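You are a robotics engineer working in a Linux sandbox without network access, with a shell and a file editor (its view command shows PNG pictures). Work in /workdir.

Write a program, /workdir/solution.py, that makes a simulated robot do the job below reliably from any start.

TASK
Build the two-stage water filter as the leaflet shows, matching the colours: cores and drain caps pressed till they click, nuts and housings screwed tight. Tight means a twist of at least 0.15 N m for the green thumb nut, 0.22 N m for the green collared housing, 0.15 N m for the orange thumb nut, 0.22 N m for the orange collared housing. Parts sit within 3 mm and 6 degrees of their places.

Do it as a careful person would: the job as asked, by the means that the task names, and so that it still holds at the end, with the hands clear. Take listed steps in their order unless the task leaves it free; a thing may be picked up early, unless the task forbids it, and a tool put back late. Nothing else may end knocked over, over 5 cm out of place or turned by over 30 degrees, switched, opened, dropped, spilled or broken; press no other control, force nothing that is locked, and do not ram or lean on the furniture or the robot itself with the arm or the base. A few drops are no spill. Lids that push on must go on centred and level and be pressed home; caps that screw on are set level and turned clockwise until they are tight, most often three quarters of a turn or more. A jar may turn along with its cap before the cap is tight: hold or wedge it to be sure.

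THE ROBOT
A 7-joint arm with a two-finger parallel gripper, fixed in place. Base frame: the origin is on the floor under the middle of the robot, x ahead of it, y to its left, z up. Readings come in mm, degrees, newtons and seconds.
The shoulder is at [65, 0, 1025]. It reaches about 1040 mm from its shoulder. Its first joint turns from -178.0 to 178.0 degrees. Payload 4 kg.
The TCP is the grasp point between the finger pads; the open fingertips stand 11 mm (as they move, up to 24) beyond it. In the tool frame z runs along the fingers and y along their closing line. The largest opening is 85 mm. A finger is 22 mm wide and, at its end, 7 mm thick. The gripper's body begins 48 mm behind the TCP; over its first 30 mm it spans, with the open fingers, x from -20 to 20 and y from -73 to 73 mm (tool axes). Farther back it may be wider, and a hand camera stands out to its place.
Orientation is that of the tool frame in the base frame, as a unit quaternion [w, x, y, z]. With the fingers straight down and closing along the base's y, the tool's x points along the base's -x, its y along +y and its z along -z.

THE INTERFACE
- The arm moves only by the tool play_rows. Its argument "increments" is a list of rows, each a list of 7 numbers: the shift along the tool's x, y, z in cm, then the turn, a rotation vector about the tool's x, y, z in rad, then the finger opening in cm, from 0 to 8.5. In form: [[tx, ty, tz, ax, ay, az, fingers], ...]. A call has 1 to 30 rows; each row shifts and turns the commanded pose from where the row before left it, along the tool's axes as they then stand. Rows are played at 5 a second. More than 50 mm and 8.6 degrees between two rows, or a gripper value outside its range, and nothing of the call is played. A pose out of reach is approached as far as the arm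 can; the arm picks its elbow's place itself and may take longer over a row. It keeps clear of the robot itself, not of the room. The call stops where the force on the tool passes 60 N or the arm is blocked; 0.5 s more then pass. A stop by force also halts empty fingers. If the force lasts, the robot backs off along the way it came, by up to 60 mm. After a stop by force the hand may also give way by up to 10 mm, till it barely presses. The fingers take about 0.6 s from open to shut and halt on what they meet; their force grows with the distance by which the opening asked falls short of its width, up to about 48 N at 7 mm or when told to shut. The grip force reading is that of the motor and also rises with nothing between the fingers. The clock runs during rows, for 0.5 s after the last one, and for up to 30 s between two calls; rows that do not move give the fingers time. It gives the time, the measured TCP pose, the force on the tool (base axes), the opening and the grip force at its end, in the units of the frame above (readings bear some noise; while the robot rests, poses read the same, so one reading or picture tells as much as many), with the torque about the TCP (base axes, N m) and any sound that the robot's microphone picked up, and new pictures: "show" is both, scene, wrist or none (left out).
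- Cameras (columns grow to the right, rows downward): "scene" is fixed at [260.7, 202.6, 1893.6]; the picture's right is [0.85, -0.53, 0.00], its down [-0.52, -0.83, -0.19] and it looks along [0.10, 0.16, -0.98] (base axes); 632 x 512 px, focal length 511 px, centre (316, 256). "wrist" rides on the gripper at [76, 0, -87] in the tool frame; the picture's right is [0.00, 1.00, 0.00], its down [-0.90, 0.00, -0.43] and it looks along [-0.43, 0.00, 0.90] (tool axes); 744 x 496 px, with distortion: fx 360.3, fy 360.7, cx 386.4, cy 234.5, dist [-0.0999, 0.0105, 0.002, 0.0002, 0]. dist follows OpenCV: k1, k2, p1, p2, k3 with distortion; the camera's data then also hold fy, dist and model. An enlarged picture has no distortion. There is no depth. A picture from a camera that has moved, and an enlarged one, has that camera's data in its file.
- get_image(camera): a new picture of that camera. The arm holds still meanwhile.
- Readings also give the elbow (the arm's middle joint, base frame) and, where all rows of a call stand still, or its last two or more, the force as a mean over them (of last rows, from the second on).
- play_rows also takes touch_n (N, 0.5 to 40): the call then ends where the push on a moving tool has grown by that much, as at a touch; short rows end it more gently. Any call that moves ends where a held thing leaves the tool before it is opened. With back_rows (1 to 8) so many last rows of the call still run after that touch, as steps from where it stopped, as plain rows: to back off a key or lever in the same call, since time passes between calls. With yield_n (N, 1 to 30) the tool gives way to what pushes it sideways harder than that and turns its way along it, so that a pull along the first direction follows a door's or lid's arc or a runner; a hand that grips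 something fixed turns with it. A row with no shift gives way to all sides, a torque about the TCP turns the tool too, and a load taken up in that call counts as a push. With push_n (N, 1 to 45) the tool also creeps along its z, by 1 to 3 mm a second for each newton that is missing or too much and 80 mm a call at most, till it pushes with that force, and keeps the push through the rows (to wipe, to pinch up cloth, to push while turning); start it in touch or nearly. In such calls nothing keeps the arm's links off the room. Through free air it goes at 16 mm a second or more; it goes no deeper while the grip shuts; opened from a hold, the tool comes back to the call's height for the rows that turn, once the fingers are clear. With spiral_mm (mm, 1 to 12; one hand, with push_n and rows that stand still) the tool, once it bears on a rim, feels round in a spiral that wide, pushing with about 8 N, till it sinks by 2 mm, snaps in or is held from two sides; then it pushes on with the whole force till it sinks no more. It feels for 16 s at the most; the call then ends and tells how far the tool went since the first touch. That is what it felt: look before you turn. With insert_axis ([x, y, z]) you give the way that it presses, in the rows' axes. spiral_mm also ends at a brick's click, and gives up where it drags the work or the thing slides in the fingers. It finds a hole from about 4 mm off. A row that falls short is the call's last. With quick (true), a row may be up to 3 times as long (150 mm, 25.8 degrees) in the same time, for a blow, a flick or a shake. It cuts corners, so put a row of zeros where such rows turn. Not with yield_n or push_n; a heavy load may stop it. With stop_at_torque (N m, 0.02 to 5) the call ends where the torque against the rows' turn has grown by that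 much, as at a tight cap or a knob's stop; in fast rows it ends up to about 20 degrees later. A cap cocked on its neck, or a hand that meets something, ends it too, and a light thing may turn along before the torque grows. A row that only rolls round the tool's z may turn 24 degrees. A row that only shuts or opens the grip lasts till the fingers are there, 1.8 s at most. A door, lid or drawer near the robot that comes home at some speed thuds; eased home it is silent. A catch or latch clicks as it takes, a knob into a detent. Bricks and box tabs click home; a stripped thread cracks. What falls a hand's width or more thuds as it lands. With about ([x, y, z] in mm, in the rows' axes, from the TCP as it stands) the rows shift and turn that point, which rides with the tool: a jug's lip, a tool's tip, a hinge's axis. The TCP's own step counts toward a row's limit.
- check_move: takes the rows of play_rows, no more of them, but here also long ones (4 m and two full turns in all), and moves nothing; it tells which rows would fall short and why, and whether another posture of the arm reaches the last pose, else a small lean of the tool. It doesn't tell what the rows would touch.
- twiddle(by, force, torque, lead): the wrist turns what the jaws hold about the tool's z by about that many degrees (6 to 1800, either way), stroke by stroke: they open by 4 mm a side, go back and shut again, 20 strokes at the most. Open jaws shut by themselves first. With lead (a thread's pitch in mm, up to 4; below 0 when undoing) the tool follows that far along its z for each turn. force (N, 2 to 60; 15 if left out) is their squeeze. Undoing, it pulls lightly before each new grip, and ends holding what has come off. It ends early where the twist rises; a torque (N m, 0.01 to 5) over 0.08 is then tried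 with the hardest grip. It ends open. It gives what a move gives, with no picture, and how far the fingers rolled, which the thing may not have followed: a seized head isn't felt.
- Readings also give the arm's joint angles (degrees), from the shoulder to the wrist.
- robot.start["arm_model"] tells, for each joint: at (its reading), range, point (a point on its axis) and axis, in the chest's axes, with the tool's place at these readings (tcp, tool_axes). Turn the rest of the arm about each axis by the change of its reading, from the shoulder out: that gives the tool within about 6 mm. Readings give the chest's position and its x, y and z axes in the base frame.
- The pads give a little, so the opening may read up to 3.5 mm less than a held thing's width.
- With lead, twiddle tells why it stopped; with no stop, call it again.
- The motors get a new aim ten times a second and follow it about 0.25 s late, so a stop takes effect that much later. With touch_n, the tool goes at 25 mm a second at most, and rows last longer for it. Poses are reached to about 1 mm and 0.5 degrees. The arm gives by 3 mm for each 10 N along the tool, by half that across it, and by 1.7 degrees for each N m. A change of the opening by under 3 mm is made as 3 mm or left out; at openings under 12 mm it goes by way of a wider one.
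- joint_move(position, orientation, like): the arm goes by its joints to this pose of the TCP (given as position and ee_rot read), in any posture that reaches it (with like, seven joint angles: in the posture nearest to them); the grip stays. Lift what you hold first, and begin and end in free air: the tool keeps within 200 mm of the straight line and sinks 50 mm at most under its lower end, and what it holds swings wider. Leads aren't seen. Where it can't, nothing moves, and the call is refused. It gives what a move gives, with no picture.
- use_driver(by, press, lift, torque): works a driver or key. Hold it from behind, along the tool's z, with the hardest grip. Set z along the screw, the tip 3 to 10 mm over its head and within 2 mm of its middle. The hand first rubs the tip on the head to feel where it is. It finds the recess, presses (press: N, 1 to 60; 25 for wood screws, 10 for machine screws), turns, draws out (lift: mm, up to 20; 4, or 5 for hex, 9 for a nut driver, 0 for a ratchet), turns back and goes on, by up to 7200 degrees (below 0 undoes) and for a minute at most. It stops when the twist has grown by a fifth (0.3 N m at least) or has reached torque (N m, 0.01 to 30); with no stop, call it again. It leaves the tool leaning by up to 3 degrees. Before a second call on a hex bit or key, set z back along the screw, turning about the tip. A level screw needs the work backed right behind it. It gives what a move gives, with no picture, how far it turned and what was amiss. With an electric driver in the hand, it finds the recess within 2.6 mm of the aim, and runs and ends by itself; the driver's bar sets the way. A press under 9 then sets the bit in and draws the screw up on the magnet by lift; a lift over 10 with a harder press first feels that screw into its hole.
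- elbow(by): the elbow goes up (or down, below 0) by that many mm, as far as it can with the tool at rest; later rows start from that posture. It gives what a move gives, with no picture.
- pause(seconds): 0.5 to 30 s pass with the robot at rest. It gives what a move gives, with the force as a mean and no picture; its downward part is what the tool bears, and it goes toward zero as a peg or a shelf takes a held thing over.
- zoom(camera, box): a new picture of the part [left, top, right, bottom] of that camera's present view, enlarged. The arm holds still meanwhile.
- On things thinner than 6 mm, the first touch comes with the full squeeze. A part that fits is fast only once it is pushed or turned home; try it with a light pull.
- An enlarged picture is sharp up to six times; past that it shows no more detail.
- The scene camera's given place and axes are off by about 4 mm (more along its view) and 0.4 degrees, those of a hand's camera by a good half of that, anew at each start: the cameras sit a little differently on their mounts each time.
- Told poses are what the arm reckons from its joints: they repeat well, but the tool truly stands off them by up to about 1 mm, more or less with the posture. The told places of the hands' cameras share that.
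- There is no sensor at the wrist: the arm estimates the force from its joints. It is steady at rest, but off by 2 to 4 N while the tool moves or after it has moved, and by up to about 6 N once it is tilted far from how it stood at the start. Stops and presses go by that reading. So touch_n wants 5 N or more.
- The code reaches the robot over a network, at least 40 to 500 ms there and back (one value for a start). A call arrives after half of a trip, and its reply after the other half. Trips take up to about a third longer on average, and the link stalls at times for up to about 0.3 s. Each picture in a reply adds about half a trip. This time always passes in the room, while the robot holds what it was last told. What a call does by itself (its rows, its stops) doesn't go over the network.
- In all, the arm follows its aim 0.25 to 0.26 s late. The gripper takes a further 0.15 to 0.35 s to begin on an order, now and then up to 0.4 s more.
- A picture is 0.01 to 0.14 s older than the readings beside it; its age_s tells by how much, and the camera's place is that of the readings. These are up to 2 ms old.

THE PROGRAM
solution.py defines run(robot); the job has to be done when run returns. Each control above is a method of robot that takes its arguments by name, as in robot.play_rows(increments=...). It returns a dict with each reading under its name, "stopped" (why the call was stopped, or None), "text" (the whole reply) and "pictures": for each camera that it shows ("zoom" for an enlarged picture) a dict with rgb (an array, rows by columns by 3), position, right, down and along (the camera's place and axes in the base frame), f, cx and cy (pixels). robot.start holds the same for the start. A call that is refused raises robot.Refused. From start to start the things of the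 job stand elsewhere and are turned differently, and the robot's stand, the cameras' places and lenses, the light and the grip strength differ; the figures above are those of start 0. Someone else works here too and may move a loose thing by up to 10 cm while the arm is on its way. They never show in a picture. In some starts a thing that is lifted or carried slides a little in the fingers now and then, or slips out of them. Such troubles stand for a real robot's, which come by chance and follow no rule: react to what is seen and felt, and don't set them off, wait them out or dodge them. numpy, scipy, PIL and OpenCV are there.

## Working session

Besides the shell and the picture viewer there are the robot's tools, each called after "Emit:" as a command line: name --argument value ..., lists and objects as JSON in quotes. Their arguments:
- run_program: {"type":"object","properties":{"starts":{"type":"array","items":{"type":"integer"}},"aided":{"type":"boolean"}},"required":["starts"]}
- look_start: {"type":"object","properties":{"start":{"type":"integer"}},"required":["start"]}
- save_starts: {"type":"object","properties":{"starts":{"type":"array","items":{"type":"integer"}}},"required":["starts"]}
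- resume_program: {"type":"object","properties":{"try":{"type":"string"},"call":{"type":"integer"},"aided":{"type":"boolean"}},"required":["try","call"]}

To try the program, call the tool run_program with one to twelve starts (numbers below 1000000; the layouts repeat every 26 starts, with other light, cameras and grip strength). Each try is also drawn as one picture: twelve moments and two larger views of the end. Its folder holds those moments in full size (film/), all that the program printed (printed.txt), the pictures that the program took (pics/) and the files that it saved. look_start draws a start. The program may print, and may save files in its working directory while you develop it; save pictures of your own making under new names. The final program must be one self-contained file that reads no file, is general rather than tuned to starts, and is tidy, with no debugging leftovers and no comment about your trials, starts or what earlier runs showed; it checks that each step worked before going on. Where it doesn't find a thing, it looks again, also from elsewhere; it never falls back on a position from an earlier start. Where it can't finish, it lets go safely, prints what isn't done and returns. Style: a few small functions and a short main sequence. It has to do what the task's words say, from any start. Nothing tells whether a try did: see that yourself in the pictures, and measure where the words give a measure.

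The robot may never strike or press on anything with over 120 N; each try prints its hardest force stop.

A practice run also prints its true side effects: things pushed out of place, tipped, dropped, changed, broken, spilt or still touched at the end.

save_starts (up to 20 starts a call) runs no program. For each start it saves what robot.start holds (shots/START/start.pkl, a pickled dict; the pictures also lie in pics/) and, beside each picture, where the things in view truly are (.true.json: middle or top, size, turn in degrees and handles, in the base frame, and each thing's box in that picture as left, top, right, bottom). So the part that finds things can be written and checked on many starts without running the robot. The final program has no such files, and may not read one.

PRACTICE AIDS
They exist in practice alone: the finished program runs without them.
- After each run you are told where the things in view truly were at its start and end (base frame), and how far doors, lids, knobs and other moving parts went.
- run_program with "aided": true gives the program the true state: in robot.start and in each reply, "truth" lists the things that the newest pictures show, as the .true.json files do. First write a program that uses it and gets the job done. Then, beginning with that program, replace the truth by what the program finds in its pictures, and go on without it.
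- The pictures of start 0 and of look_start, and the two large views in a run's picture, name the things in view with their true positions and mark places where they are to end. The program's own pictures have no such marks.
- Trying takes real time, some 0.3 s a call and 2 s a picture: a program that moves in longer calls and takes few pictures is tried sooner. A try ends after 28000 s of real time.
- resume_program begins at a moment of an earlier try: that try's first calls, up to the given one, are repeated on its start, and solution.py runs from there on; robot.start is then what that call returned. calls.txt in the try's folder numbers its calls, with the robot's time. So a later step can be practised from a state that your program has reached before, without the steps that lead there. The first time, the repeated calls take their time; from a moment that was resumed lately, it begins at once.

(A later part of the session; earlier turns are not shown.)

```bash
cd /workdir; cat src/c_wfind.py src/d_reach.py src/d_sbench.py
```

```text
# ---------------------------------------------------------------- finding parts

class Chart:
    """A view redrawn as a map of the table round a point, with a mask for each colour."""
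    CELLS = 800

    def __init__(self, view, focus):
        self.view, self.level = view, focus[2]
        self.cell = 2.4 * np.linalg.norm(focus - view.eye) / self.CELLS
        self.corner = focus[:2] - self.cell * self.CELLS / 2
        grid = self.points(np.dstack(np.meshgrid(np.arange(self.CELLS), np.arange(self.CELLS))))
        self.framed = view.frames(grid)
        rgb = sample(view.rgb, view.project(grid)).astype(np.float32)
        layers = _, saturation, value = hsv_layers(rgb)
        self.masks = {colour: hue_mask(layers, colour) * self.framed for colour in HUES}
        red, _, blue = cv2.split(np.log(cv2.GaussianBlur(rgb, (0, 0), 1.2) + 4))
        pale = self.framed & (saturation < 0.3) & (value > 50)
        warmth = red - blue - (np.percentile((red - blue)[pale], 20) if pale.any() else 0)
        lighter, darker = (cv2.morphologyEx(np.log(value + 4), way, self.square(44))
                           for way in (cv2.MORPH_TOPHAT, cv2.MORPH_BLACKHAT))
        plain = ramp(warmth, 0.05, 0.06) * ramp(-saturation, -0.42, 0.1) * self.framed
        self.masks["white"] = plain * ramp(lighter, 0.2, 0.12)
        self.masks["black"] = plain * ramp(darker, 0.38, 0.2)
        self.masks["paper"] = pale * ramp(warmth, 0.12, 0.04) * (value > np.median(value[self.framed]))
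        self.masks["wood"] = self.framed * ramp(warmth, 0.5, 0.1)

    def square(self, side):
        return np.ones((int(side / self.cell) | 1,) * 2, np.uint8)

    def points(self, cells):
        flat = self.corner + np.asarray(cells) * self.cell
        return np.concatenate([flat, np.full_like(flat[..., :1], self.level)], axis=-1)

    def cells(self, points):
        """Where points show on the map."""
        eye = self.view.eye
        flat = eye[:2] + (points[..., :2] - eye[:2]) * (eye[2] - self.level) / np.maximum(eye[2] - points[..., 2:], 1)
        return (flat - self.corner) / self.cell

    def behind(self, cell, z):
        """The point at height z that shows in a cell."""
        eye = self.view.eye
        return eye + (self.points(cell) - eye) * (eye[2] - z) / (eye[2] - self.level)

    def silhouette(self, kind, pose):
        """The coloured area of a part as a small image, and the cell of that image's corner."""
        spokes = circle(20)
        cells = self.cells(hull_points(kind, pose, 5))
        corner = np.floor(cells.min(axis=0)).astype(int)
        image = np.zeros(np.ceil(cells.max(axis=0) - corner).astype(int)[::-1] + 1, np.uint8)

        def area(radius, *heights):
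            outline = self.cells(carried(pose, np.concatenate([spokes * radius + Z * h for h in heights]))) - corner
            return cv2.fillConvexPoly(0 * image, cv2.convexHull((outline * 16).astype(np.int32)), 1, shift=4) > 0

        eye = carried(np.linalg.inv(pose), self.view.eye)[2]
        for body in sorted(kind.solids + kind.glass, key=lambda body: -max(body[0] - eye, eye - body[1])):
            low, high, radius = body
            image[area(radius - self.cell / 2, low, high)] = body not in kind.glass
            if kind.bore and low == 0:
                image[area(kind.bore, low) & area(kind.bore, high)] = 0
        return image, corner

    def cover(self, kind, pose, widened=0):
        """Which cells a part colours."""
        image, corner = self.silhouette(kind, pose)
        return window(cv2.dilate(image, self.square(widened)), -corner, self.framed.shape)


def window(image, corner, shape):
    return cv2.warpAffine(image, np.array([[1.0, 0, -corner[0]], [0, 1, -corner[1]]]), tuple(map(int, shape[::-1])))


def best_match(chart, mask, box, kind, pose):
    """Slides a part's silhouette over a box of the mask: how well it fits where it fits best, and the pose there."""
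    image, corner = chart.silhouette(kind, pose)
    halo = cv2.dilate(image, chart.square(9)) - image
    weights = (image / image.sum() - halo / halo.sum()).astype(np.float32)
    first = box[:2] - np.rint(ndimage.center_of_mass(image)[::-1]).astype(int)
    scores = cv2.matchTemplate(window(mask, first, box[:1:-1] + image.shape), weights, cv2.TM_CCORR)
    _, score, _, place = cv2.minMaxLoc(scores)
    origin = chart.behind(chart.cells(pose[:3, 3]) + first + place - corner, pose[2, 3])
    return score, image.sum(), pose_of(origin, pose[:3, :3])


def refit(view, part, spread=2.0):
    """Lays a part that rests on a level top onto its edges; the score is the share of them that show."""
    turns = [2 * spread * Z] if part.tilt > 45 else []
    return Part(part.kind, *fit(view, part.kind, part.pose, [spread * X, spread * Y], turns))


def explain_patch(chart, mask, patch, box, guesses, level):
    """Yields the parts whose silhouettes, one after the other, fit a patch of a mask best."""
    centre = box[:2] + box[2:] / 2
    while patch.sum() * chart.cell ** 2 > 180:
        options = [(kind, centred(kind, chart.behind(centre, level + rest[1]), level, rest, towards))
                   for kind, rest in guesses for towards in (range(0, 360, 10) if rest[0] else [0])]
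        for keep in (10, 1):
            matches = [(*best_match(chart, mask, box, kind, pose), kind) for kind, pose in options]
            matches.sort(key=lambda match: -match[0] * min(1, match[1] / patch.sum()) ** 0.2)
            options = [(kind, pose) for _, _, pose, kind in matches[:keep]]
        score, _, pose, kind = matches[0]
        if score < 0.52:
            return
        mask, patch = (image * (1 - chart.cover(kind, pose, 7)) for image in (mask, patch))
        yield Part(kind, pose, score)


def right_way_round(chart, part):
    """Only its nipple tells on which side of its collar a housing's glass lies, if the collar is seen edge on."""
    if not part.kind.glass or angle_between(chart.view.eye - part.middle, part.pose[:3, 2]) > 112:
        return True
    nipple = carried(part.pose, (part.kind.length - 3) * Z) + np.concatenate([2 * circle(6), 6 * circle(10)])
    return sample(chart.masks[part.kind.colour], chart.cells(nipple)).max() > 0.4


def find_parts(chart, guesses, level, allowed=lambda points: np.ones(len(points), bool)):
    """The parts that lie in full view on a level top, out of guesses (kind, rest). They are wiped off the chart."""
    found = []
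    for colour in dict.fromkeys(kind.colour for kind, _ in guesses):
        mask, alike = chart.masks[colour], [guess for guess in guesses if guess[0].colour == colour]
        _, labels, boxes, _ = cv2.connectedComponentsWithStats(cv2.dilate((mask > 0.5).astype(np.uint8), chart.square(5)))
        for label, (*box, area) in enumerate(boxes):
            if not label or area * chart.cell ** 2 < 250 or max(box[2:]) * chart.cell > 400:
                continue
            patch = mask * (labels == label)
            if allowed(chart.points(np.argwhere(patch > 0.5)[::12, ::-1])).sum() * 12 * chart.cell ** 2 < 150:
                continue
            for guess in explain_patch(chart, mask, patch, np.array(box), alike, level):
                if allowed(guess.middle[None])[0] and chart.view.shows(hull_points(guess.kind, guess.pose)).mean() > 0.9:
                    part = refit(chart.view, guess)
                    if part.score > 0.75 and part.score + guess.score > 1.54 and right_way_round(chart, part) \
                            and not any(map(part.overlaps, found)):
                        found.append(part)
                        mask *= 1 - chart.cover(part.kind, part.pose, 7)
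    return found
# ---------------------------------------------------------------- reach and room

UPPER_ARM, FOREARM, WRIST = 420.8, 314.3, 309.5


def wrist_of(pose):
    return pose[:3, 3] - WRIST * pose[:3, 2]


def joints_for(shoulder, pose):
    """The joint angles for a tool pose, with the elbow up."""
    wrist = wrist_of(pose) - shoulder
    bend = np.arccos(np.clip((wrist @ wrist - UPPER_ARM ** 2 - FOREARM ** 2) / (2 * UPPER_ARM * FOREARM), -1, 1))
    pitch = angle_between(wrist, Z) - np.degrees(np.arctan2(FOREARM * np.sin(bend), UPPER_ARM + FOREARM * np.cos(bend)))
    hand = (turn(Z, heading(wrist)) @ turn(Y, pitch + np.degrees(bend))).T @ pose[:3, :3] @ turn(Z, 180)
    return np.array([heading(wrist), pitch, 0, np.degrees(bend), -heading(hand[:, 2]),
                     angle_between(hand[:, 2], Z), heading(hand[2] * [-1, -1, 1])])


def in_reach(shoulder, pose, slack=0):
    """Whether the arm takes this pose well away from its limits and from a straight wrist."""
    _, _, _, bend, twist, nod, roll = joints_for(shoulder, pose)
    return 24 - slack < bend < 132 + slack and abs(twist) < 125 + slack and 18 - slack < nod < 106 + slack \
        and abs(roll) < 158 + slack


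def box_points(x, y, z, spacing):
    grids = [np.linspace(low, high, int(np.ceil((high - low) / spacing)) + 1) for low, high in (x, y, z)]
    points = np.stack(np.meshgrid(*grids), axis=-1).reshape(-1, 3)
    return points[np.isin(points[:, 0], x) | np.isin(points[:, 1], y) | np.isin(points[:, 2], z)]


@functools.lru_cache(64)
def hand_points(opening):
    """Points on the outside of the hand, in the tool frame."""
    tip, half = finger_reach(opening), opening / 2
    finger = np.concatenate([box_points((-wide, wide), (half, half + thick), (tip - back, tip - back), 8)
                             for back, wide, thick in ((0, 11, 7.5), (10, 11, 13), (22, 12, 16), (36, 14, 22),
                                                       (50, 20, 36))])
    return np.concatenate([
        finger, finger * [1, -1, 1], box_points((-20, 20), (-73, 73), (-80, -48), 21),
        box_points((66, 98), (-15, 15), (-118, -84), 17), box_points((38, 80), (-45, 45), (-180, -125), 30),
        box_points((-57, -30), (-25, 25), (-120, -75), 27),
        *(circle(14) * (38 if back < 130 else 47) - back * Z for back in range(75, 360, 28))])


def block(middle, along, half_length, half_width, top, rounding=0.0):
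    """An obstacle that stands on the table: a box with rounded corners."""
    return [*middle[:2], along, half_length - rounding, half_width - rounding, rounding, top]


def part_blocks(kind, pose):
    flat, steep = np.hypot(*pose[:2, 2]), abs(pose[2, 2])
    return [block(middle, heading(pose[:3, 2]), half * flat + r * steep, r, middle[2] + half * steep + r * flat, r * steep)
            for low, high, r in kind.solids + kind.glass
            for half, middle in [((high - low) / 2, carried(pose, Z * (low + high) / 2))]]


def distances(points, blocks):
    """How far each point is from the nearest block; negative inside one."""
    x, y, along, half_length, half_width, rounding, top = np.array(blocks, float).T
    dx, dy = points[..., :1] - x, points[..., 1:2] - y
    cos, sin = np.cos(np.radians(along)), np.sin(np.radians(along))
    u, v = np.abs(dx * cos + dy * sin) - half_length, np.abs(dy * cos - dx * sin) - half_width
    beside = np.hypot(np.maximum(u, 0), np.maximum(v, 0)) + np.minimum(np.maximum(u, v), 0) - rounding
    above = points[..., 2:] - top
    return (np.hypot(np.maximum(beside, 0), np.maximum(above, 0)) + np.minimum(np.maximum(beside, above), 0)).min(axis=-1)


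def sweep(shoulder, start, goal, detour=False):
    """Poses from start to goal along which the wrist swings round the shoulder and never rolls past its stop.

    The detour leads higher up, at an easy reach and with the fingers pointing down.
    """
    def numbers(pose):
        wrist, (yaw, lean, roll) = wrist_of(pose) - shoulder, yaw_lean_roll(pose)
        return np.array([heading(wrist), np.hypot(*wrist[:2]), pose[2, 3], wrap(yaw - heading(wrist)), lean, roll])

    def pose_at(azimuth, radius, z, yaw, lean, roll):
        axes = tool_axes(azimuth + yaw, lean, roll)
        return pose_of([*(shoulder + radius * turn(Z, azimuth)[:, 0] + WRIST * axes[:, 2])[:2], z], axes)

    def eased(azimuth, radius, z, yaw, lean, roll):
        return np.array([azimuth, np.clip(radius, 400, 560), z + 80, yaw, 0, 0])

    first, last = numbers(start), numbers(goal)
    stops = [first, eased(*first), eased(*last), last] if detour else [first, last]
    poses = [start]
    for a, b in zip(stops, stops[1:]):
        count = int(np.linalg.norm((b - a) / [3.6, 42, 42, 7.5, 6, 6])) + 1
        poses += [pose_at(*(a + (b - a) * k / count)) for k in range(1, count + 1)]
    return poses[:-1] + [goal]


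# ---------------------------------------------------------------- the bench

class Bench:
    """What is known of the table and of everything on it."""
    BOSS_HEIGHT, BOSS_SPACING = 60, 106
    PEG_HEIGHT, PEG_SPACING, STEP_HEIGHT = 18, 92, 21

    def __init__(self, table):
        self.table = table
        self.bosses = {}
        self.leaflet, self.stand = [], []
        self.loose, self.built = [], {}
        self.ground = []

    @property
    def middle(self):
        return sum(self.bosses.values()) / 2

    def goal(self, step, above=0.0):
        return pose_of(self.bosses[step.stage] + (step.height + above) * Z)

    def parts_on(self, stage):
        return [part for step, part in self.built.items() if step.stage == stage]

    def top_of(self, stage):
        return max([self.bosses[stage][2]] + [part.pose[2, 3] + part.kind.length for part in self.parts_on(stage)])

    def fixed_blocks(self, without=None):
        """The manifold, the leaflet, the stand and what is built, but for one stage."""
        along = heading(self.bosses["orange"] - self.bosses["green"])
        blocks = [block(self.middle, along, length, width, self.table + height)
                  for length, width, height in ((115, 50, 5), (87, 33, 44), (112, 15, 40))]
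        for stage in set(STAGES) - {without}:
            blocks.append(block(self.bosses[stage], 0, 23, 23, self.bosses[stage][2], 23))
            blocks += [b for part in self.parts_on(stage) for b in part_blocks(part.kind, part.pose)]
        return blocks + self.leaflet + self.stand

    def blocks(self, without=None):
        """All obstacles but one loose part or one stage."""
        return self.fixed_blocks(without) + [b for part in self.loose if part is not without
                                             for b in part_blocks(part.kind, part.pose)]

    def free_spots(self, shoulder):
        """The roomiest places within easy reach, among the things that were seen on the table."""
        grid = self.middle * [1, 1, 0] + [[x, y, self.table] for x in range(-330, 331, 22) for y in range(-330, 331, 22)]
        walls = ConvexHull(np.array(self.ground)[:, :2]).equations
        inside = (grid[:, :2] @ walls[:, :2].T + walls[:, 2]).max(axis=1) < -10
        stretch = np.abs(np.linalg.norm((grid - shoulder)[:, :2], axis=1) - 500)
        worth = np.minimum(distances(grid, self.blocks()), 110) - 0.1 * stretch - 1000 * ~inside
        spots = []
        for spot in grid[np.argsort(-worth)[:np.sum(worth > 30)]]:
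            if all(np.linalg.norm(spot - other) > 60 for other in spots):
                spots.append(spot)
        return spots[:6]

    def in_sight(self, points, eye):
        """Which points no fixed thing hides from the eye."""
        rays = points[:, None] + unit(eye - points)[:, None] * np.geomspace(7, 240, 20)[:, None]
        return distances(rays, self.fixed_blocks()).min(axis=1) > 0

    def find_bosses(self, chart):
        found = find_parts(chart, [(kind, kind.rests[0]) for kind in BOSS.values()], self.table)
        for green, orange in itertools.product(*([part for part in found if part.kind is BOSS[s]] for s in STAGES)):
            if abs(np.linalg.norm(green.middle - orange.middle) - self.BOSS_SPACING) < 8:
                self.bosses = {part.kind.colour: carried(part.pose, Z * part.kind.length) for part in (green, orange)}
        return bool(self.bosses)

    def find_leaflet(self, charts):
        """The leaflet's foot is the straight near edge of the large patch of paper behind the manifold."""
        back = np.cross(Z, unit(self.bosses["orange"] - self.bosses["green"]))
        back *= np.sign(back @ self.middle)
        axes, paper = np.column_stack([np.cross(back, Z), back]), []
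        for chart in charts:
            mask = cv2.morphologyEx((chart.masks["paper"] > 0.5).astype(np.uint8), cv2.MORPH_OPEN, chart.square(3))
            _, labels, boxes, centres = cv2.connectedComponentsWithStats(mask)
            large = (boxes[:, 4] * chart.cell ** 2 > 6000) & ((chart.points(centres) - self.middle) @ back > 110)
            paper.append((chart.points(np.argwhere(large[labels] & (labels > 0))[:, ::-1]) - self.middle) @ axes)
        paper = np.concatenate(paper)
        if len(paper) == 0:
            raise Trouble("the leaflet is not in sight")
        strips = np.rint(paper[:, 0] / 10)
        edge = np.array([[10 * strip, paper[strips == strip, 1].min()] for strip in np.unique(strips)])
        lines = [np.polyfit(*edge[[i, j]].T, 1) for i, j in itertools.combinations(range(len(edge)), 2) if j - i > 3]
        on_line = max((np.abs(np.polyval(line, edge[:, 0]) - edge[:, 1]) < 3 for line in lines if abs(line[0]) < 0.5), key=sum)
        line, across = np.polyfit(*edge[on_line].T, 1), edge[on_line, 0]
        first, last = (self.middle + axes @ [u, np.polyval(line, u)] for u in (across[0], across[-1]))
        back, steps = np.cross(Z, unit(last - first)), (0, 10, 20, 35, 50, 70, 100, 130, 200)
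        self.leaflet = [block((first + last) / 2 + back * (near + 100), heading(last - first),
                              np.linalg.norm(last - first) / 2 + 8, 100, self.table + 1.5 * min(far, 175))
                        for near, far in zip(steps, steps[1:])]

    def find_stand(self, chart, seals):
        """The stand is known by the two seals on its pegs; most of its wood lies behind them."""
        for first, second in itertools.combinations([seal.pose[:3, 3] for seal in seals], 2):
            if abs(np.linalg.norm(second - first) - self.PEG_SPACING) < 6:
                middle, along = (first + second) / 2, heading(second - first)
                back = max((turn(Z, along + side)[:, 0] for side in (-90, 90)), key=lambda back: sample(
                    chart.masks["wood"], chart.cells(middle + back * np.arange(45, 90, 3)[:, None])).mean())
                self.stand = [block(middle + back * 27, along, 81, 66, self.table + 6),
                              block(middle + back * 67, along, 81, 26, self.table + 25),
                              *(block(peg, 0, 25, 25, self.table + self.STEP_HEIGHT, 25) for peg in (first, second))]

    def observe(self, chart, odd=()):
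        """Brings the loose parts up to date. Kinds in odd are sought in unusual positions too."""
        eye = chart.view.eye
        seals = find_parts(chart, [(SEAL, SEAL.rests[0])], self.table + self.PEG_HEIGHT)
        self.find_stand(chart, seals)
        gone = [part for part in self.loose if self.is_gone(chart, part)]
        odd = {*odd, *(part.kind for part in self.loose if abs(part.tilt - part.kind.rests[0][0]) > 30)}
        found = seals
        for guesses in ([(kind, kind.rests[0]) for kind in LOOSE], [(kind, rest) for kind in odd for rest in kind.rests[1:]]):
            found += find_parts(chart, guesses, self.table, lambda points: self.in_sight(points, eye))
        self.loose = found + [old for old in self.loose if old not in gone and not any(map(old.overlaps, found))]
        self.ground += [part.middle for part in found]
        return found

    def is_gone(self, chart, part):
        """Whether a part's place is in plain view and bare of its colour."""
        if not (chart.view.shows(hull_points(part.kind, part.pose), 50).all()
                and self.in_sight(part.middle[None], chart.view.eye)[0]):
            return False
        cover = chart.cover(part.kind, part.pose) > 0
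        return cover.any() and chart.masks[part.kind.colour][cover].mean() < 0.35
```

```bash
cd /workdir; cat src/e_arm.py src/f_survey.py src/g_plan.py
```

```text
# ---------------------------------------------------------------- the arm

class Arm:
    """Moves the tool to poses in the base frame and keeps the newest readings."""

    def __init__(self, robot):
        self.robot = robot
        self.mount = np.eye(4)
        axis, pitch_axis = robot.start["arm_model"]["point"][:2]
        self.shoulder = np.add(robot.start["chest position"], [*axis[:2], pitch_axis[2]])
        self.wide = robot.start["pictures"]["wrist"]
        self.clicks = 0
        self.load = None
        self.note(robot.start)
        self.opening = self.gap
        self.camera_in_tool = np.linalg.inv(self.pose) @ View(self.wide).told

    def note(self, reply):
        w, x, y, z = reply["ee_rot"]
        self.aim = self.pose = pose_of(reply["position"], Rotation.from_quat([x, y, z, w]).as_matrix())
        self.gap, self.squeeze = reply["finger_gap"], reply["gripper_force"]
        self.joints = np.array(reply["joint angles"])
        self.clicks += any(sound in str(reply.get("heard")) for sound in ("snap", "click"))
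        return reply

    @property
    def holds(self):
        return self.load is not None and self.squeeze > 1.5 and self.gap > self.load.width - 4

    def row(self, step):
        return [*map(float, step[:3, 3] / 10), *map(float, Rotation.from_matrix(step[:3, :3]).as_rotvec()),
                float(np.clip(self.opening, 0, 85) / 10)]

    def play(self, *poses, opening=None, step=45.0, rest=0, **options):
        """Goes through the poses in straight lines. Gives why it stopped early, or None."""
        if opening is not None:
            self.opening = opening
        aims = [self.aim]
        for pose in poses:
            aims += between(aims[-1], pose, step)
        aims += aims[-1:] * rest
        for first in range(0, len(aims) - 1, 30):
            batch = aims[first:first + 31]
            rows = [self.row(np.linalg.inv(a) @ b) for a, b in zip(batch, batch[1:])]
            stopped = self.note(self.robot.play_rows(increments=rows, show="none", **options))["stopped"]
            if stopped:
                return stopped
            self.aim = batch[-1]
        return None

    def move(self, *poses, **options):
        stopped = self.play(*poses, **options)
        if stopped:
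            raise Trouble(f"the arm {stopped}")
        if np.linalg.norm(self.pose[:3, 3] - self.aim[:3, 3]) > 2.5 or angle_apart(self.pose, self.aim) > 1.2:
            self.aim = self.pose

    def settle(self, pose, within=0.5, **options):
        """Goes to a pose in free air and corrects what the arm misses it by."""
        for _ in range(4):
            self.move(pose, rest=1, step=20.0, **options)
            if np.linalg.norm(self.pose[:3, 3] - pose[:3, 3]) < within:
                return
            self.aim = pose_of((self.aim[:3, 3] + 2 * self.pose[:3, 3]) / 3, self.pose[:3, :3])
        if np.linalg.norm(self.pose[:3, 3] - pose[:3, 3]) > 4 or angle_apart(self.pose, pose) > 3:
            raise Trouble("the arm does not get to its pose")

    def feel(self, pose, force=7, step=5.0):
        """Goes towards a pose until the tool touches something. Gives whether it did."""
        stopped = self.play(pose, step=step, touch_n=force)
        if stopped and "left the tool" in stopped:
            self.grip(self.opening)
            if self.holds or self.load is None:
                stopped = self.play(pose, step=step, touch_n=force)
        if stopped and "force" not in stopped:
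            raise Trouble(f"the arm {stopped}")
        return bool(stopped)

    def press(self, force, rows=8, **options):
        self.play(self.aim, rest=rows, push_n=force, **options)
        self.aim = self.pose

    def twist(self, by, torque, pitch):
        """Turns what is between the fingers. Gives whether the twist rose to the torque."""
        stopped = self.note(self.robot.twiddle(by=by, torque=torque, lead=pitch))["stopped"]
        self.opening = self.gap
        if stopped and "torque" not in stopped:
            raise Trouble(f"the turning stopped: {stopped}")
        return bool(stopped)

    def rise(self, height, step=20.0):
        self.move(shifted(self.aim, height * Z), step=step, rest=1)

    def withdraw(self, height):
        """Rises with empty fingers, past the stop that may come as they part from a thing."""
        goal = shifted(self.pose, height * Z)
        if self.play(goal, step=25.0, rest=1):
            self.move(goal, step=25.0, rest=1)
        self.aim = self.pose

    def grip(self, opening):
        self.play(self.aim, opening=opening, rest=1)

    def repose(self, pose):
        """Goes to a pose high in the air by the joints, so that the elbow ends upright."""
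        x, y, z, w = map(float, Rotation.from_matrix(pose[:3, :3]).as_quat())
        try:
            self.note(self.robot.joint_move(position=pose[:3, 3].tolist(), orientation=[w, x, y, z],
                                            like=joints_for(self.shoulder, pose).tolist()))
        except self.robot.Refused:
            self.move(*sweep(self.shoulder, self.aim, pose)[1:], rest=1)

    def unwind(self, table):
        """Rises well clear of everything and brings elbow and wrist back to the middle of their ranges."""
        self.withdraw(max(0, table + 290 - self.pose[2, 3]))
        away = (self.pose[:3, 3] - self.shoulder) * [1, 1, 0]
        place = self.pose[:3, 3] - away + unit(away) * np.clip(np.linalg.norm(away), 380, 600)
        self.repose(pose_of(place, tool_axes(heading(away))))

    def travel(self, goal, bench, load=None, opening=None):
        """Rises until the way is clear, swings over to the goal and comes down on it."""
        points = hand_points(max(self.opening, opening or 0))
        if load:
            points = np.concatenate([points, hull_points(load.kind, load.pose)])
        blocks = bench.blocks() + [block(bench.middle, 0, 2000, 2000, bench.table)]
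        for detour, height in itertools.product((False, True), bench.table + np.arange(40, 380, 20)):
            first, last = (shifted(pose, Z * max(0, height - pose[2, 3])) for pose in (self.aim, goal))
            way = sweep(self.shoulder, first, last, detour)
            if all(in_reach(self.shoulder, pose, 10) for pose in way[1:-1]) and all(
                    distances(carried(pose, points), blocks).min() > 20 for pose in way):
                self.move(first, *way, last, goal, rest=1, opening=opening)
                return
        raise Trouble("there is no clear way for the arm")

    def look(self):
        return View(self.robot.get_image(camera="wrist")["pictures"]["wrist"], self.mount, (self.pose, self.gap))

    def look_at(self, points):
        """An enlarged hand-camera picture that holds these points."""
        told = self.pose @ self.camera_in_tool
        lens = View({**self.wide, "position": told[:3, 3], "right": told[:3, 0], "down": told[:3, 1],
                     "along": told[:3, 2]}, self.mount)
        pixels = lens.project(points)
        half = lens.size / 2 * np.clip((np.ptp(pixels, axis=0) * 1.06 / lens.size).max(), 1 / 6, 0.9)
        middle = np.clip((pixels.min(axis=0) + pixels.max(axis=0)) / 2, half, lens.size - half)
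        box = [int(v) for v in (*(middle - half), *(middle + half))]
        return View(self.robot.zoom(camera="wrist", box=box)["pictures"]["zoom"], self.mount, (self.pose, self.gap))

    def measure(self, part, shifts, turns=()):
        """The part as an enlarged picture shows it near where it is expected."""
        view = self.look_at(hull_points(part.kind, part.pose, 4 + 2 * np.abs(shifts).max()))
        return Part(part.kind, *fit(view, part.kind, part.pose, shifts, turns))


# ---------------------------------------------------------------- looking round

USUAL_TABLE_HEIGHT = 740
OUTLOOKS = [(470, 0), (470, -24), (470, 24), (470, 48), (350, 30), (350, 0), (350, -30), (470, -48),
            (600, -35), (600, -12), (600, 12), (600, 35), (400, 65), (400, -65)]


def outlook(arm, table, towards, radius, swing):
    """A pose from which the hand camera looks straight down on a good part of the table."""
    azimuth = heading(towards - arm.shoulder) + swing
    return pose_of([*(arm.shoulder + radius * turn(Z, azimuth)[:, 0])[:2], table + 350], tool_axes(azimuth, 28))


def chart_below(arm, table):
    view = arm.look()
    return Chart(view, view.on_level(view.centre, table + 5)[0])


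def find_manifold(arm, bench):
    scene = View(arm.robot.start["pictures"]["scene"])
    towards = scene.on_level(scene.centre, bench.table)[0]
    arm.move(shifted(arm.aim, Z * max(0, bench.table + 350 - arm.aim[2, 3])), opening=85, rest=1)
    for place in OUTLOOKS:
        arm.repose(outlook(arm, bench.table, towards, *place))
        if bench.find_bosses(chart_below(arm, bench.table)):
            return
    raise Trouble("the manifold is not in sight")


def sight_bosses(arm, bench):
    """Sees the bosses from several sides: for each sight the stage, the camera's told pose and the boss in its frame."""
    sights = []
    for yaw, height, aside in ((0, 260, 0), (100, 170, 45), (100, 70, -25), (0, 70, 0), (-100, 70, -25), (-100, 170, 45),
                               (0, 150, -80), (0, 150, 80)):
        axes = tool_axes(heading(bench.middle - arm.shoulder) + yaw)
        arm.travel(pose_of(bench.middle + height * Z + aside * axes[:, 1 if yaw == 0 else 0], axes), bench)
        poses = {stage: pose_of(top - BOSS[stage].length * Z) for stage, top in bench.bosses.items()}
        view = arm.look_at(np.concatenate([hull_points(BOSS[stage], poses[stage], 10) for stage in STAGES]))
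        for stage in STAGES:
            pose, share = fit(view, BOSS[stage], poses[stage], [4 * X, 4 * Y, 4 * Z])
            if share > 0.7:
                sights.append((stage, view.told, carried(np.linalg.inv(view.told) @ pose, BOSS[stage].length * Z)))
    if len(sights) < 10:
        raise Trouble("the bosses cannot be measured")
    return sights


def touch_boss(arm, bench):
    """The height of the bosses' tops, by touch."""
    over = pose_of(bench.bosses["green"] + finger_reach(15) * Z, tool_axes(heading(bench.middle - arm.shoulder)))
    arm.travel(shifted(over, 25 * Z), bench, opening=15)
    if not arm.feel(shifted(over, -20 * Z), step=2):
        raise Trouble("the boss cannot be felt")
    top = arm.pose[2, 3] - finger_reach(arm.gap)
    arm.rise(40)
    return top


def calibrate(arm, bench):
    """Finds how the hand camera sits on its mount, and with that where the bosses truly are."""
    sights, top = sight_bosses(arm, bench), touch_boss(arm, bench)

    def unpack(x):
        return (pose_of(x[:3], Rotation.from_rotvec(np.radians(x[3:6])).as_matrix()),
                {stage: np.array([*place, top]) for stage, place in zip(STAGES, x[6:10].reshape(2, 2))}, x[10])

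    def misses(x):
        mount, bosses, scale = unpack(x)
        errors = [(carried(np.linalg.inv(told @ mount), bosses[stage]) - scale * seen, unit(seen))
                  for stage, told, seen in sights]
        return np.concatenate([0.06 * x[:3], 0.5 * x[3:6], *(error - 0.88 * ray * (error @ ray) for error, ray in errors)])

    guess = [0] * 6 + [value for stage in STAGES for value in bench.bosses[stage][:2]] + [1]
    arm.mount, bench.bosses, _ = unpack(optimize.least_squares(misses, guess, loss="soft_l1", f_scale=0.5).x)
    bench.table = top - bench.BOSS_HEIGHT


def survey(arm, bench, wanted):
    """Looks over the table from one place after another until the leaflet and all these parts are found."""
    charts = []
    for place in OUTLOOKS:
        arm.travel(outlook(arm, bench.table, bench.middle, *place), bench, opening=85)
        charts.append(chart_below(arm, bench.table))
        if len(charts) == 3:
            bench.find_leaflet(charts)
        for chart in charts if len(charts) == 3 else charts[3:][-1:]:
            bench.observe(chart)
        if bench.stand and not Counter(wanted) - Counter(part.kind for part in bench.loose):
            return


def search(arm, bench, kind):
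    """Looks for a part that is not where it was, from the nearest places first."""
    here = arm.pose[:3, 3]
    poses = [outlook(arm, bench.table, bench.middle, *place) for place in OUTLOOKS]
    for pose in sorted(poses, key=lambda pose: np.linalg.norm(pose[:3, 3] + 60 * unit(pose[:3, 3] * [1, 1, 0]) - here)):
        arm.travel(pose, bench, opening=85)
        if any(part.kind is kind for part in bench.observe(chart_below(arm, bench.table), [kind])):
            return
    raise Trouble(f"the {kind.name} is nowhere to be seen")


# ---------------------------------------------------------------- choosing grasps

HOVER, AMPLE_ROOM = 70, 6
# Where the fingers may take a part, best first: a height on its axis, and how far the fingertips go past that.
STANDING_HOLDS = {"seal": [(-1.5, 0)], "core": [(38, 0)], "housing": [(62, 0)], "disc": [(1.5, 0), (5, 0)],
                  "nut": [(1.5, 0), (5, 0)], "cap": [(4, 0), (8, 0)]}
LYING_HOLDS = {"core": [(38, 6.5), (46, 5), (31, 5), (55, 4), (30, 3)], "housing": [(50, 14), (62, 9), (40, 9), (72, 6)],
               "disc": [(4, 8)], "nut": [(5, 8)], "cap": [(8, 6)]}


@dataclass
class Grasp:
    part: Part
    pose: np.ndarray
    width: float
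    opening: float
    strain: float = 0.0
    merit: float = -100.0

    @property
    def held(self):
        """The part in the tool's frame."""
        return Part(self.part.kind, np.linalg.inv(self.pose) @ self.part.pose)


def ways_to_take(part):
    """Orientations of the tool that close across a part's axis: the part turned to match, the axes and their strain."""
    if part.tilt < 45:
        for yaw, lean in itertools.product(range(0, 360, 10), (0, 6, -6, 12, -12, 18, 24, 30)):
            yield part, tool_axes(yaw, lean), abs(lean) / 2
        return
    for roll, flip, lean in itertools.product((0, 12, -12, 24, -24), (0, 180), range(-60, 61, 6)):
        rolled = turn(part.pose[:3, 2], roll)
        axes = rolled @ tool_axes(heading(part.pose[:3, 2]) + flip, lean)
        strain = (lean / 40) ** 2 + (min(angle_between(axes[:, 2], -part.pose[:3, 2]), 90) / 40) ** 2 - 2.5 + abs(roll) / 6
        yield Part(part.kind, swung(part.pose, rolled, part.middle)), axes, strain


def grasps(part, table):
    holds = (STANDING_HOLDS if part.tilt < 45 else LYING_HOLDS)[part.kind.form]
    for turned, axes, strain in ways_to_take(part):
        for (rank, (along, past)), spare in itertools.product(enumerate(holds), (11, 6)):
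            width = next(2 * r for low, high, r in part.kind.solids + part.kind.glass if low <= max(along, 0) <= high)
            point, droop = carried(part.pose, along * Z), 11 * abs(axes[2, 0]) + (width / 2 + 10) * abs(axes[2, 1])
            if part.tilt < 45:
                point = point + droop * Z + 12 * axes[:, 2] * [1, 1, 0]
            past = min(past, (point[2] - droop - table - 1.5) / -axes[2, 2])
            if past > 2 or part.tilt < 45:
                yield Grasp(turned, pose_of(point - axes[:, 2] * (finger_reach(width) - past), axes), width,
                            width + spare, strain + 1.5 * rank + (11 - spare) / 2)


def best_of(arm, options, room_for):
    """The grasp with the most room for the least strain. Its merit is below 0 if none will do."""
    rated = []
    for grasp in options:
        yaw = yaw_lean_roll(grasp.pose)[0] - heading(grasp.pose[:3, 3] - arm.shoulder)
        rated.append((1 + (grasp.strain + abs(wrap(yaw)) / 60 + angle_apart(arm.pose, grasp.pose) / 45) / 15, grasp))
    best = Grasp(None, None, 0, 0)
    for burden, grasp in sorted(rated, key=lambda rating: rating[0]):
        if AMPLE_ROOM / burden <= best.merit:
            break
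        room = min(room_for(grasp), AMPLE_ROOM)
        best = max(best, replace(grasp, merit=min(room, room / burden)), key=lambda grasp: grasp.merit)
    return best


def room_for_hand(arm, bench, grasp, without):
    """How many mm the open hand has to spare in a grasp."""
    if not (in_reach(arm.shoulder, grasp.pose) and in_reach(arm.shoulder, shifted(grasp.pose, HOVER * Z), 8)):
        return -100
    hand = hand_points(grasp.opening)
    points, body = carried(grasp.pose, hand), hand[:, 2] < -40
    blocks = bench.blocks(without)
    if isinstance(without, Part):
        blocks += [own for own in part_blocks(without.kind, without.pose) if own[4] + own[5] > grasp.width / 2 + 4]
    return min((distances(points, blocks) - 0.5 - 5 * body).min(), points[body, 2].min() - bench.table - 8)


def best_placing(arm, bench, grasp, goal, stage=None):
    """The same grasp with its part at a goal, turned about the vertical as suits the hand best."""
    there = Part(grasp.part.kind, goal)
    pose = goal @ np.linalg.inv(grasp.held.pose)
    options = [replace(grasp, part=Part(there.kind, swung(goal, spin, there.middle)), pose=swung(pose, spin, there.middle))
               for spin in (turn(Z, angle) for angle in range(0, 360, 10)) if pose[2, 2] < -0.1]
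    return best_of(arm, options, lambda placing: room_for_hand(arm, bench, placing, stage))


def better_place(arm, bench, grasp, step=None):
    """A placing on free table; with a step, one from which the part can be taken straight to its place."""
    spots = bench.free_spots(arm.shoulder)
    for spot, towards in itertools.product(spots, (90, -90, 60, -60, 120, -120)):
        spin = turn(Z, heading(spot - arm.shoulder) + towards - yaw_lean_roll(grasp.pose)[0])
        part = Part(grasp.part.kind, swung(grasp.part.pose, spin, grasp.part.middle))
        part.pose[:2, 3] += (spot - part.middle)[:2]
        placing = replace(grasp, part=part, pose=part.pose @ np.linalg.inv(grasp.held.pose))
        if room_for_hand(arm, bench, placing, None) > 3 and best_grasp(arm, bench, part, step).merit > 3:
            return placing
    raise Trouble(f"there is no free place for the {grasp.part.kind.name}")


def best_grasp(arm, bench, part, step=None):
    """The best grasp of a loose part; with a step, one that also has room at its place."""
    placings = {}

    def room_for(grasp):
        room = room_for_hand(arm, bench, grasp, part)
        if step is None or room < 0:
            return room
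        hold = tuple(np.round(grasp.held.pose[:3, 2:] * [20, 0.1]).ravel())
        if hold not in placings:
            placing = best_placing(arm, bench, grasp, bench.goal(step), step.stage)
            placings[hold] = room_for_hand(arm, bench, placing, step.stage) if placing.part else -100
        return min(room, placings[hold])

    return best_of(arm, grasps(part, bench.table), room_for)
```

```bash
cd /workdir; cat src/h_handle.py src/i_seal.py src/j_fasten.py src/z_main.py
```

```text
# ---------------------------------------------------------------- taking and placing

FELT_SQUEEZE = 5.5


def viewpoint(arm, bench, grasp):
    """A pose near a grasp from which the hand camera looks steeply down on its part."""
    yaw, lean, roll = yaw_lean_roll(grasp.pose)
    for distance, view_lean in itertools.product((90, 130, 190), (np.clip(lean, 0, 40), lean / 2, lean)):
        axes = tool_axes(yaw, view_lean, roll)
        for away in (-axes[:, 2], Z):
            pose = pose_of(grasp.part.middle + (distance + grasp.part.kind.length / 3) * away, axes)
            if room_for_hand(arm, bench, replace(grasp, pose=pose, opening=85), None) > 8:
                return pose
    return shifted(grasp.pose, 2 * HOVER * Z)


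def sight(arm, bench, part):
    """Looks at a part from close by and brings its pose up to date. Gives None if it is no longer there."""
    bench.observe(Chart(arm.look(), np.array([*part.middle[:2], bench.table + 5])))
    near = [other for other in bench.loose if other.kind is part.kind and np.linalg.norm(other.middle - part.middle) < 30]
    if not near:
        return None
    part = near[0]
    axis = part.pose[:3, 2]
    seen = arm.measure(part, [2 * X, 2 * Y, 0.4 * Z], [3 * Z, np.cross(axis, Z)] if part.tilt > 45 else [])
    if seen.score < 0.6:
        bench.loose.remove(part)
        return None
    part.pose = seen.pose
    return part


def plan_grasp(arm, bench, part, step):
    """A grasp that serves at the step's place too; failing that, and with less merit, one that only lifts the part."""
    grasp = best_grasp(arm, bench, part, step)
    if step and grasp.merit < 1.5:
        grasp = best_grasp(arm, bench, part)
        grasp.merit = min(grasp.merit, grasp.merit / 4)
    return grasp


def approach(arm, bench, kind, step=None, near=None):
    """Hovers over the part of a kind that is easiest to take, or over one near a place. Gives the part and its grasp."""
    for _ in range(6):
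        alike = [part for part in bench.loose
                 if part.kind is kind and (near is None or np.linalg.norm(part.middle - near) < 30)]
        if not alike:
            search(arm, bench, kind)
            near = None
            continue
        part, grasp = max(((part, plan_grasp(arm, bench, part, step)) for part in alike), key=lambda option: option[1].merit)
        if grasp.part is None:
            raise Trouble(f"the {kind.name} is out of reach")
        arm.travel(viewpoint(arm, bench, grasp), bench, opening=85)
        part = sight(arm, bench, part)
        if part:
            return part, plan_grasp(arm, bench, part, step)
    raise Trouble(f"the {kind.name} is not where it was seen")


def come_down(arm, bench, grasp):
    """Brings the open fingers round a part."""
    if grasp.merit < -1:
        raise Trouble("the fingers have no room")
    above = shifted(grasp.pose, 45 * Z)
    if angle_apart(arm.aim, above) > 15 or np.linalg.norm((arm.aim - above)[:2, 3]) > 12:
        arm.travel(above, bench, opening=grasp.opening)
    arm.settle(above, within=1.0, opening=grasp.opening)
    if arm.feel(grasp.pose, force=8) and arm.pose[2, 3] > grasp.pose[2, 3] + 2:
        raise Trouble(f"the fingers met something at the {grasp.part.kind.name}")


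def lift(arm, bench, part, grasp):
    """Lifts what the fingers have shut on. Gives the grasp as it has turned out."""
    bench.loose.remove(part)
    arm.load = replace(grasp, pose=arm.pose, width=arm.gap)
    arm.rise(25, step=10)
    return arm.load


def take(arm, bench, part, grasp):
    come_down(arm, bench, grasp)
    arm.grip(grasp.width - FELT_SQUEEZE if part.kind is FELT else 0)
    if abs(arm.gap - grasp.width + 1.5) > 5 or arm.squeeze < 1.5:
        raise Trouble(f"the fingers missed the {part.kind.name}")
    return lift(arm, bench, part, grasp)


def release(arm, opening):
    arm.load = None
    arm.grip(opening)
    arm.withdraw(HOVER)


def set_down(arm, bench, placing):
    arm.travel(shifted(placing.pose, 20 * Z), bench, placing.held)
    arm.feel(shifted(placing.pose, -2 * Z), force=6, step=3)
    bench.loose.append(placing.part)
    release(arm, placing.opening)


def make_room(arm, bench, part):
    """Lays aside the neighbour that most hinders the fingers at a part, if there is one."""
    def merit_without(other):
        rest = copy.copy(bench)
        rest.loose = [one for one in bench.loose if one is not other]
        return best_grasp(arm, rest, part).merit

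    neighbours = [other for other in bench.loose if other is not part and other.kind is not SEAL
                  and np.linalg.norm(other.middle - part.middle) < 110 and best_grasp(arm, bench, other).merit > 0]
    other = max(neighbours, key=merit_without, default=None)
    if other is None or merit_without(other) < merit_without(None) + 1:
        return False
    grasp = take(arm, bench, *approach(arm, bench, other.kind, near=other.middle))
    set_down(arm, bench, better_place(arm, bench, grasp))
    return True


def fetch(arm, bench, step):
    """Takes a part so that it can be brought to its place; one that lies awkwardly is first laid better."""
    for _ in range(5):
        part, grasp = approach(arm, bench, step.kind, step)
        if grasp.merit < 0.15 and make_room(arm, bench, part):
            continue
        grasp = take(arm, bench, part, grasp)
        if best_placing(arm, bench, grasp, bench.goal(step), step.stage).merit > 0.5:
            return grasp
        set_down(arm, bench, better_place(arm, bench, grasp, step))
    raise Trouble(f"the {step.kind.name} cannot be held as its place needs")


def in_hand(arm, grasp):
    """The grasp as it is now. The part is taken to have slid in the fingers only as far as the picture clearly shows."""
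    x, y, z = arm.pose[:3, :3].T
    kind, pose = grasp.part.kind, arm.pose @ grasp.held.pose
    if kind is FELT:
        pose[:3, :3] -= (1 - arm.gap / (2 * kind.radius)) * np.outer(y, y) @ pose[:3, :3]
    view = arm.look_at(hull_points(kind, pose, 12))
    fits = [fit(view, kind, pose, [across * x, 0.5 * y, along * z], [swing * y, 0.7 * np.cross(y, pose[:3, 2])])
            for across, along, swing in ((1.5, 0.15, 1), (2, 1.5, 3), (6, 4.5, 9))]
    pose, share = next(one for one in fits if one[1] > max(share for _, share in fits) - 0.1)
    if share < 0.6 or not arm.holds:
        raise Trouble(f"the {kind.name} cannot be made out in the fingers")
    pose[:3, :3] = Rotation.from_matrix(pose[:3, :3]).as_matrix()
    return replace(grasp, part=Part(kind, pose), pose=arm.pose)


def aligned(grasp, goal):
    """The tool pose that brings a held part to a goal with the least turning."""
    axis, origin = grasp.part.pose[:3, 2], grasp.part.pose[:3, 3]
    turned = swung(grasp.pose, turn(np.cross(axis, goal[:3, 2]), angle_between(axis, goal[:3, 2])), origin)
    return shifted(turned, goal[:3, 3] - origin)


def deliver(arm, bench, grasp, step):
    """Lowers a held part onto its stage until it bears; where it catches on a rim, the hand feels for the way in.

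    A disc that has passed the shoulder of its core may slide the rest of the way by itself.
    """
    goal = bench.goal(step, step.loose)
    headroom = bench.top_of(step.stage) - goal[2, 3]
    for _ in range(3):
        placing = best_placing(arm, bench, grasp, goal, step.stage)
        if placing.merit < 0:
            raise Trouble(f"the hand has no room to place the {step.kind.name}")
        arm.travel(shifted(placing.pose, (headroom + 20) * Z), bench, grasp.held)
        grasp = in_hand(arm, grasp)
        if grasp.part.tilt < 8:
            break
    pose = aligned(grasp, goal)
    arm.settle(shifted(pose, (headroom + 5) * Z), within=0.4)
    arm.feel(shifted(pose, -2.5 * Z))
    for _ in range(3):
        if arm.holds and arm.pose[2, 3] > pose[2, 3] + 3:
            arm.press(10, spiral_mm=4, insert_axis=(-arm.pose[2, :3]).tolist())
    leeway = max(3, headroom - 21) if step.kind.form == "disc" else 3
    if arm.pose[2, 3] > pose[2, 3] + leeway:
        raise Trouble(f"the {step.kind.name} does not go into its place")


def place_part(arm, bench, step):
    grasp = fetch(arm, bench, step)
    deliver(arm, bench, grasp, step)
    bench.built[step] = Part(step.kind, bench.goal(step, step.loose))
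    release(arm, grasp.opening)


def free_hand(arm, bench):
    """Puts back what the fingers still hold, or else opens them, and rises."""
    arm.grip(arm.opening)
    try:
        if arm.holds:
            arm.rise(HOVER)
            set_down(arm, bench, arm.load)
    except Trouble:
        pass
    release(arm, max(arm.opening, arm.gap + 10))
    arm.unwind(bench.table)
# ---------------------------------------------------------------- seals

PINCH_RADIUS, PINCH_OPENING = 25, 20


def tip_seal(arm, bench, grasp):
    """Lays one side of a seal on top of its peg, where its wall can be pinched. Gives the seal as it then lies."""
    come_down(arm, bench, grasp)
    arm.grip(grasp.width - 6)
    low = grasp.pose[:3, 1]
    pivot = grasp.part.pose[:3, 3] + PINCH_RADIUS * low
    way = [shifted(swung(arm.aim, turn(np.cross(Z, low), angle), pivot), shift * low)
           for angle, shift in ((3.5, 0), (7, 1.5), (7, 4.5))]
    if arm.play(*way):
        arm.play(way[-1])
    release(arm, grasp.opening)
    expected = Part(SEAL, shifted(swung(grasp.part.pose, turn(np.cross(Z, low), 6), pivot), 3.5 * low - 2 * Z))
    return arm.measure(expected, [1.5 * X, 1.5 * Y, Z], [4 * X, 4 * Y])


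def pinch_seal(arm, bench, seal):
    """Takes a seal by its wall: on its high side if it lies aslant, else where there is most room."""
    sides = [unit(-seal.pose[:3, 2] * [1, 1, 0])] if seal.tilt > 4 else circle(18)
    options = []
    for side, yaw in itertools.product(sides, (90, -90)):
        wall = seal.pose[:3, 3] + PINCH_RADIUS * unit(np.cross(seal.pose[:3, 2], np.cross(side, Z)))
        pose = pose_of(wall + finger_reach(PINCH_OPENING) * Z, tool_axes(heading(side) + yaw))
        options.append(Grasp(seal, pose, SEAL.radius - SEAL.bore, PINCH_OPENING))
    grasp = best_of(arm, options, lambda grasp: room_for_hand(arm, bench, grasp, seal))
    if grasp.part is None:
        raise Trouble("the seal is out of reach")
    arm.travel(shifted(grasp.pose, 30 * Z), bench, opening=PINCH_OPENING)
    arm.settle(shifted(grasp.pose, 12 * Z))
    arm.feel(shifted(grasp.pose, -10 * Z), force=6, step=2)
    arm.grip(0)
    if not 4 < arm.gap < 11:
        raise Trouble("the fingers missed the seal's wall")
    inwards = unit((seal.middle - grasp.pose[:3, 3]) * [1, 1, 0])
    level = pose_of(arm.pose[:3, 3] - finger_reach(arm.gap) * Z + PINCH_RADIUS * inwards)
    return lift(arm, bench, seal, replace(grasp, part=Part(SEAL, level)))


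def drop_seal(arm, bench, grasp, step):
    """Hooks the seal's far side over the boss and lets go of its near side, so that it falls round the boss."""
    top = bench.bosses[step.stage]
    placing = best_placing(arm, bench, grasp, pose_of(top), step.stage)
    arm.travel(shifted(placing.pose, 25 * Z), bench, grasp.held)
    x, y, z = arm.pose[:3, :3].T
    seal = arm.measure(Part(SEAL, arm.pose @ grasp.held.pose), [2 * x, 0.7 * y, 1.5 * z], [5 * x, 3 * y])
    if seal.score < 0.6:
        raise Trouble("the seal cannot be made out in the fingers")
    far = unit((seal.middle - arm.pose[:3, 3]) * [1, 1, 0])
    pose = aligned(replace(grasp, part=seal, pose=arm.pose), pose_of(top + 0.7 * far, turn(np.cross(Z, far), 6)))
    arm.settle(shifted(pose, 6 * Z), within=0.4)
    arm.feel(shifted(pose, -5 * Z), force=6, step=2)
    arm.move(shifted(arm.aim, Z - 0.7 * far), rest=1)
    bench.built[step] = Part(SEAL, bench.goal(step))
    release(arm, 16)


def place_seal(arm, bench, step):
    for _ in range(5):
        seal, grasp = approach(arm, bench, SEAL)
        if seal.pose[2, 3] > bench.table + bench.PEG_HEIGHT / 2 and seal.tilt < 4:
            seal.pose = tip_seal(arm, bench, grasp).pose
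            if seal.tilt < 4:
                continue
        drop_seal(arm, bench, pinch_seal(arm, bench, seal), step)
        return
    raise Trouble("the seal does not come off its peg")
# ---------------------------------------------------------------- making parts fast

# For pressing: the opening of the fingers, and the height on the part at which their tips bear.
PRESSES = {"seal": (50, 4), "core": (17, 15), "cap": (5, 14)}
# For screwing: the width that the fingers take, the height of their tips, the thread's pitch and the twist in N m.
THREADS = {"nut": (30, 5.5, 1.25, 0.45), "housing": (53, 66, 2.0, 0.55)}


def hover(arm, bench, step, opening, height=0.0):
    """Brings the fingers, pointing down, over a stage. Gives the pose that has their tips at a height on the step's part."""
    goal = bench.goal(step)
    upright = Grasp(Part(step.kind, goal), pose_of(goal[:3, 3] + (height + finger_reach(opening)) * Z, tool_axes(0)),
                    opening, opening)
    pose = best_placing(arm, bench, upright, goal, step.stage).pose
    top = max(bench.top_of(step.stage) - goal[2, 3], step.loose + step.kind.length)
    arm.travel(shifted(pose, (top - height + 30) * Z), bench, opening=opening)
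    return pose


def sits(arm, bench, step, above=0.0, slack=3.0):
    """Whether the hand camera sees the step's part upright at a height above its place."""
    goal, give = bench.goal(step, above), 0.8 * slack
    view = arm.look_at(hull_points(step.kind, goal, 4 + 2 * give))
    part = Part(step.kind, *fit(view, step.kind, goal, [X, Y, give * Z], [give * X, give * Y]))
    off = part.pose[:3, 3] - goal[:3, 3]
    return part.score > 0.55 and has_colour(view, part) and np.hypot(*off[:2]) < 3 and abs(off[2]) < slack \
        and part.tilt < 1.6 * slack


def is_on_stage(arm, bench, step):
    """Whether the step's part is on its stage, be it fast or still loose."""
    loose, slack = (8, 8) if step.kind is SEAL else (step.loose, 4.5)
    return sits(arm, bench, step, loose, slack) or (loose > 4 and sits(arm, bench, step, 0, 4.5))


def press_seal(arm, bench, step):
    """Pushes a seal down its boss with a fingertip on either side."""
    pose = hover(arm, bench, step, *PRESSES["seal"])
    for _ in range(2):
        arm.settle(shifted(pose, 22 * Z), opening=PRESSES["seal"][0])
        arm.feel(pose, step=3)
        for force in (12, 20):
            if arm.pose[2, 3] > pose[2, 3] + 0.8:
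                arm.press(force)
        arm.withdraw(HOVER)
        arm.grip(85)
        if sits(arm, bench, step):
            return
        swing = wrap(yaw_lean_roll(pose)[0] - heading(pose[:3, 3] - arm.shoulder))
        pose = swung(pose, turn(Z, -np.copysign(90, swing)), pose[:3, 3])
        arm.move(shifted(pose, HOVER * Z))


def press_home(arm, bench, step, clicks):
    """Presses a core or a cap from above, harder and harder, until one more click than clicks has been heard."""
    pose = hover(arm, bench, step, *PRESSES[step.kind.form])
    if not is_on_stage(arm, bench, step):
        raise Trouble(f"the {step.kind.name} is not in its seat")
    arm.settle(shifted(pose, (bench.top_of(step.stage) - bench.goal(step)[2, 3] - 8) * Z))
    arm.feel(shifted(pose, -2 * Z))
    for force in (20, 35, 45):
        if arm.clicks == clicks:
            arm.press(force)
    if arm.clicks == clicks:
        arm.play(shifted(arm.aim, -3 * Z), step=1.0, rest=3)
    arm.withdraw(HOVER + 20)
    if arm.clicks == clicks:
        raise Trouble(f"the {step.kind.name} does not click")


def screw_tight(arm, bench, step):
    """Turns a nut or a housing clockwise until the twist has twice risen to its torque."""
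    width, height, pitch, torque = THREADS[step.kind.form]
    pose = hover(arm, bench, step, width + 12, height)
    if not is_on_stage(arm, bench, step):
        raise Trouble(f"the {step.kind.name} is not on its thread")
    arm.settle(shifted(pose, 20 * Z))
    arm.feel(pose)
    stops = 0
    for _ in range(7):
        stops = stops + 1 if arm.twist(720, torque, pitch) else 0
        if stops == 2:
            break
        arm.move(pose_of(pose[:3, 3], arm.pose[:3, :3]), rest=1)
    arm.unwind(bench.table)
    if stops < 2:
        raise Trouble(f"the {step.kind.name} does not get tight")
    hover(arm, bench, step, 85)
# ---------------------------------------------------------------- the job

ATTEMPTS = 5


def do_step(arm, bench, step):
    """Places a part, makes it fast and checks it. After any trouble it frees the hand and goes on from what it then sees."""
    clicks = arm.clicks
    for attempt in range(ATTEMPTS):
        try:
            if attempt:
                hover(arm, bench, step, 85)
            if attempt and is_on_stage(arm, bench, step):
                bench.built[step] = Part(step.kind, bench.goal(step, step.loose))
            else:
                bench.built.pop(step, None)
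                clicks = arm.clicks
                (place_seal if step.kind is SEAL else place_part)(arm, bench, step)
            if step.kind is SEAL:
                press_seal(arm, bench, step)
            elif step.kind.form in PRESSES:
                press_home(arm, bench, step, clicks)
            elif step.kind.form in THREADS:
                screw_tight(arm, bench, step)
            if not sits(arm, bench, step):
                raise Trouble("it does not sit in its place")
            bench.built[step] = Part(step.kind, bench.goal(step))
            return
        except Trouble as trouble:
            print(f"Trouble with {step}: {trouble}.")
            free_hand(arm, bench)
    raise Trouble(f"{step} could not be fitted")


def run(robot):
    arm, bench, steps = Arm(robot), Bench(USUAL_TABLE_HEIGHT), leaflet_steps()
    try:
        find_manifold(arm, bench)
        calibrate(arm, bench)
        survey(arm, bench, [step.kind for step in steps])
        while steps:
            if abs(arm.joints[2]) > 35:
                arm.unwind(bench.table)
            do_step(arm, bench, steps[0])
            steps.pop(0)
        print("The filter is built.")
    except (Trouble, robot.Refused) as trouble:
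        print(f"Stopped: {trouble}. Not done: {', '.join(map(str, steps))}.")
    free_hand(arm, bench)
```

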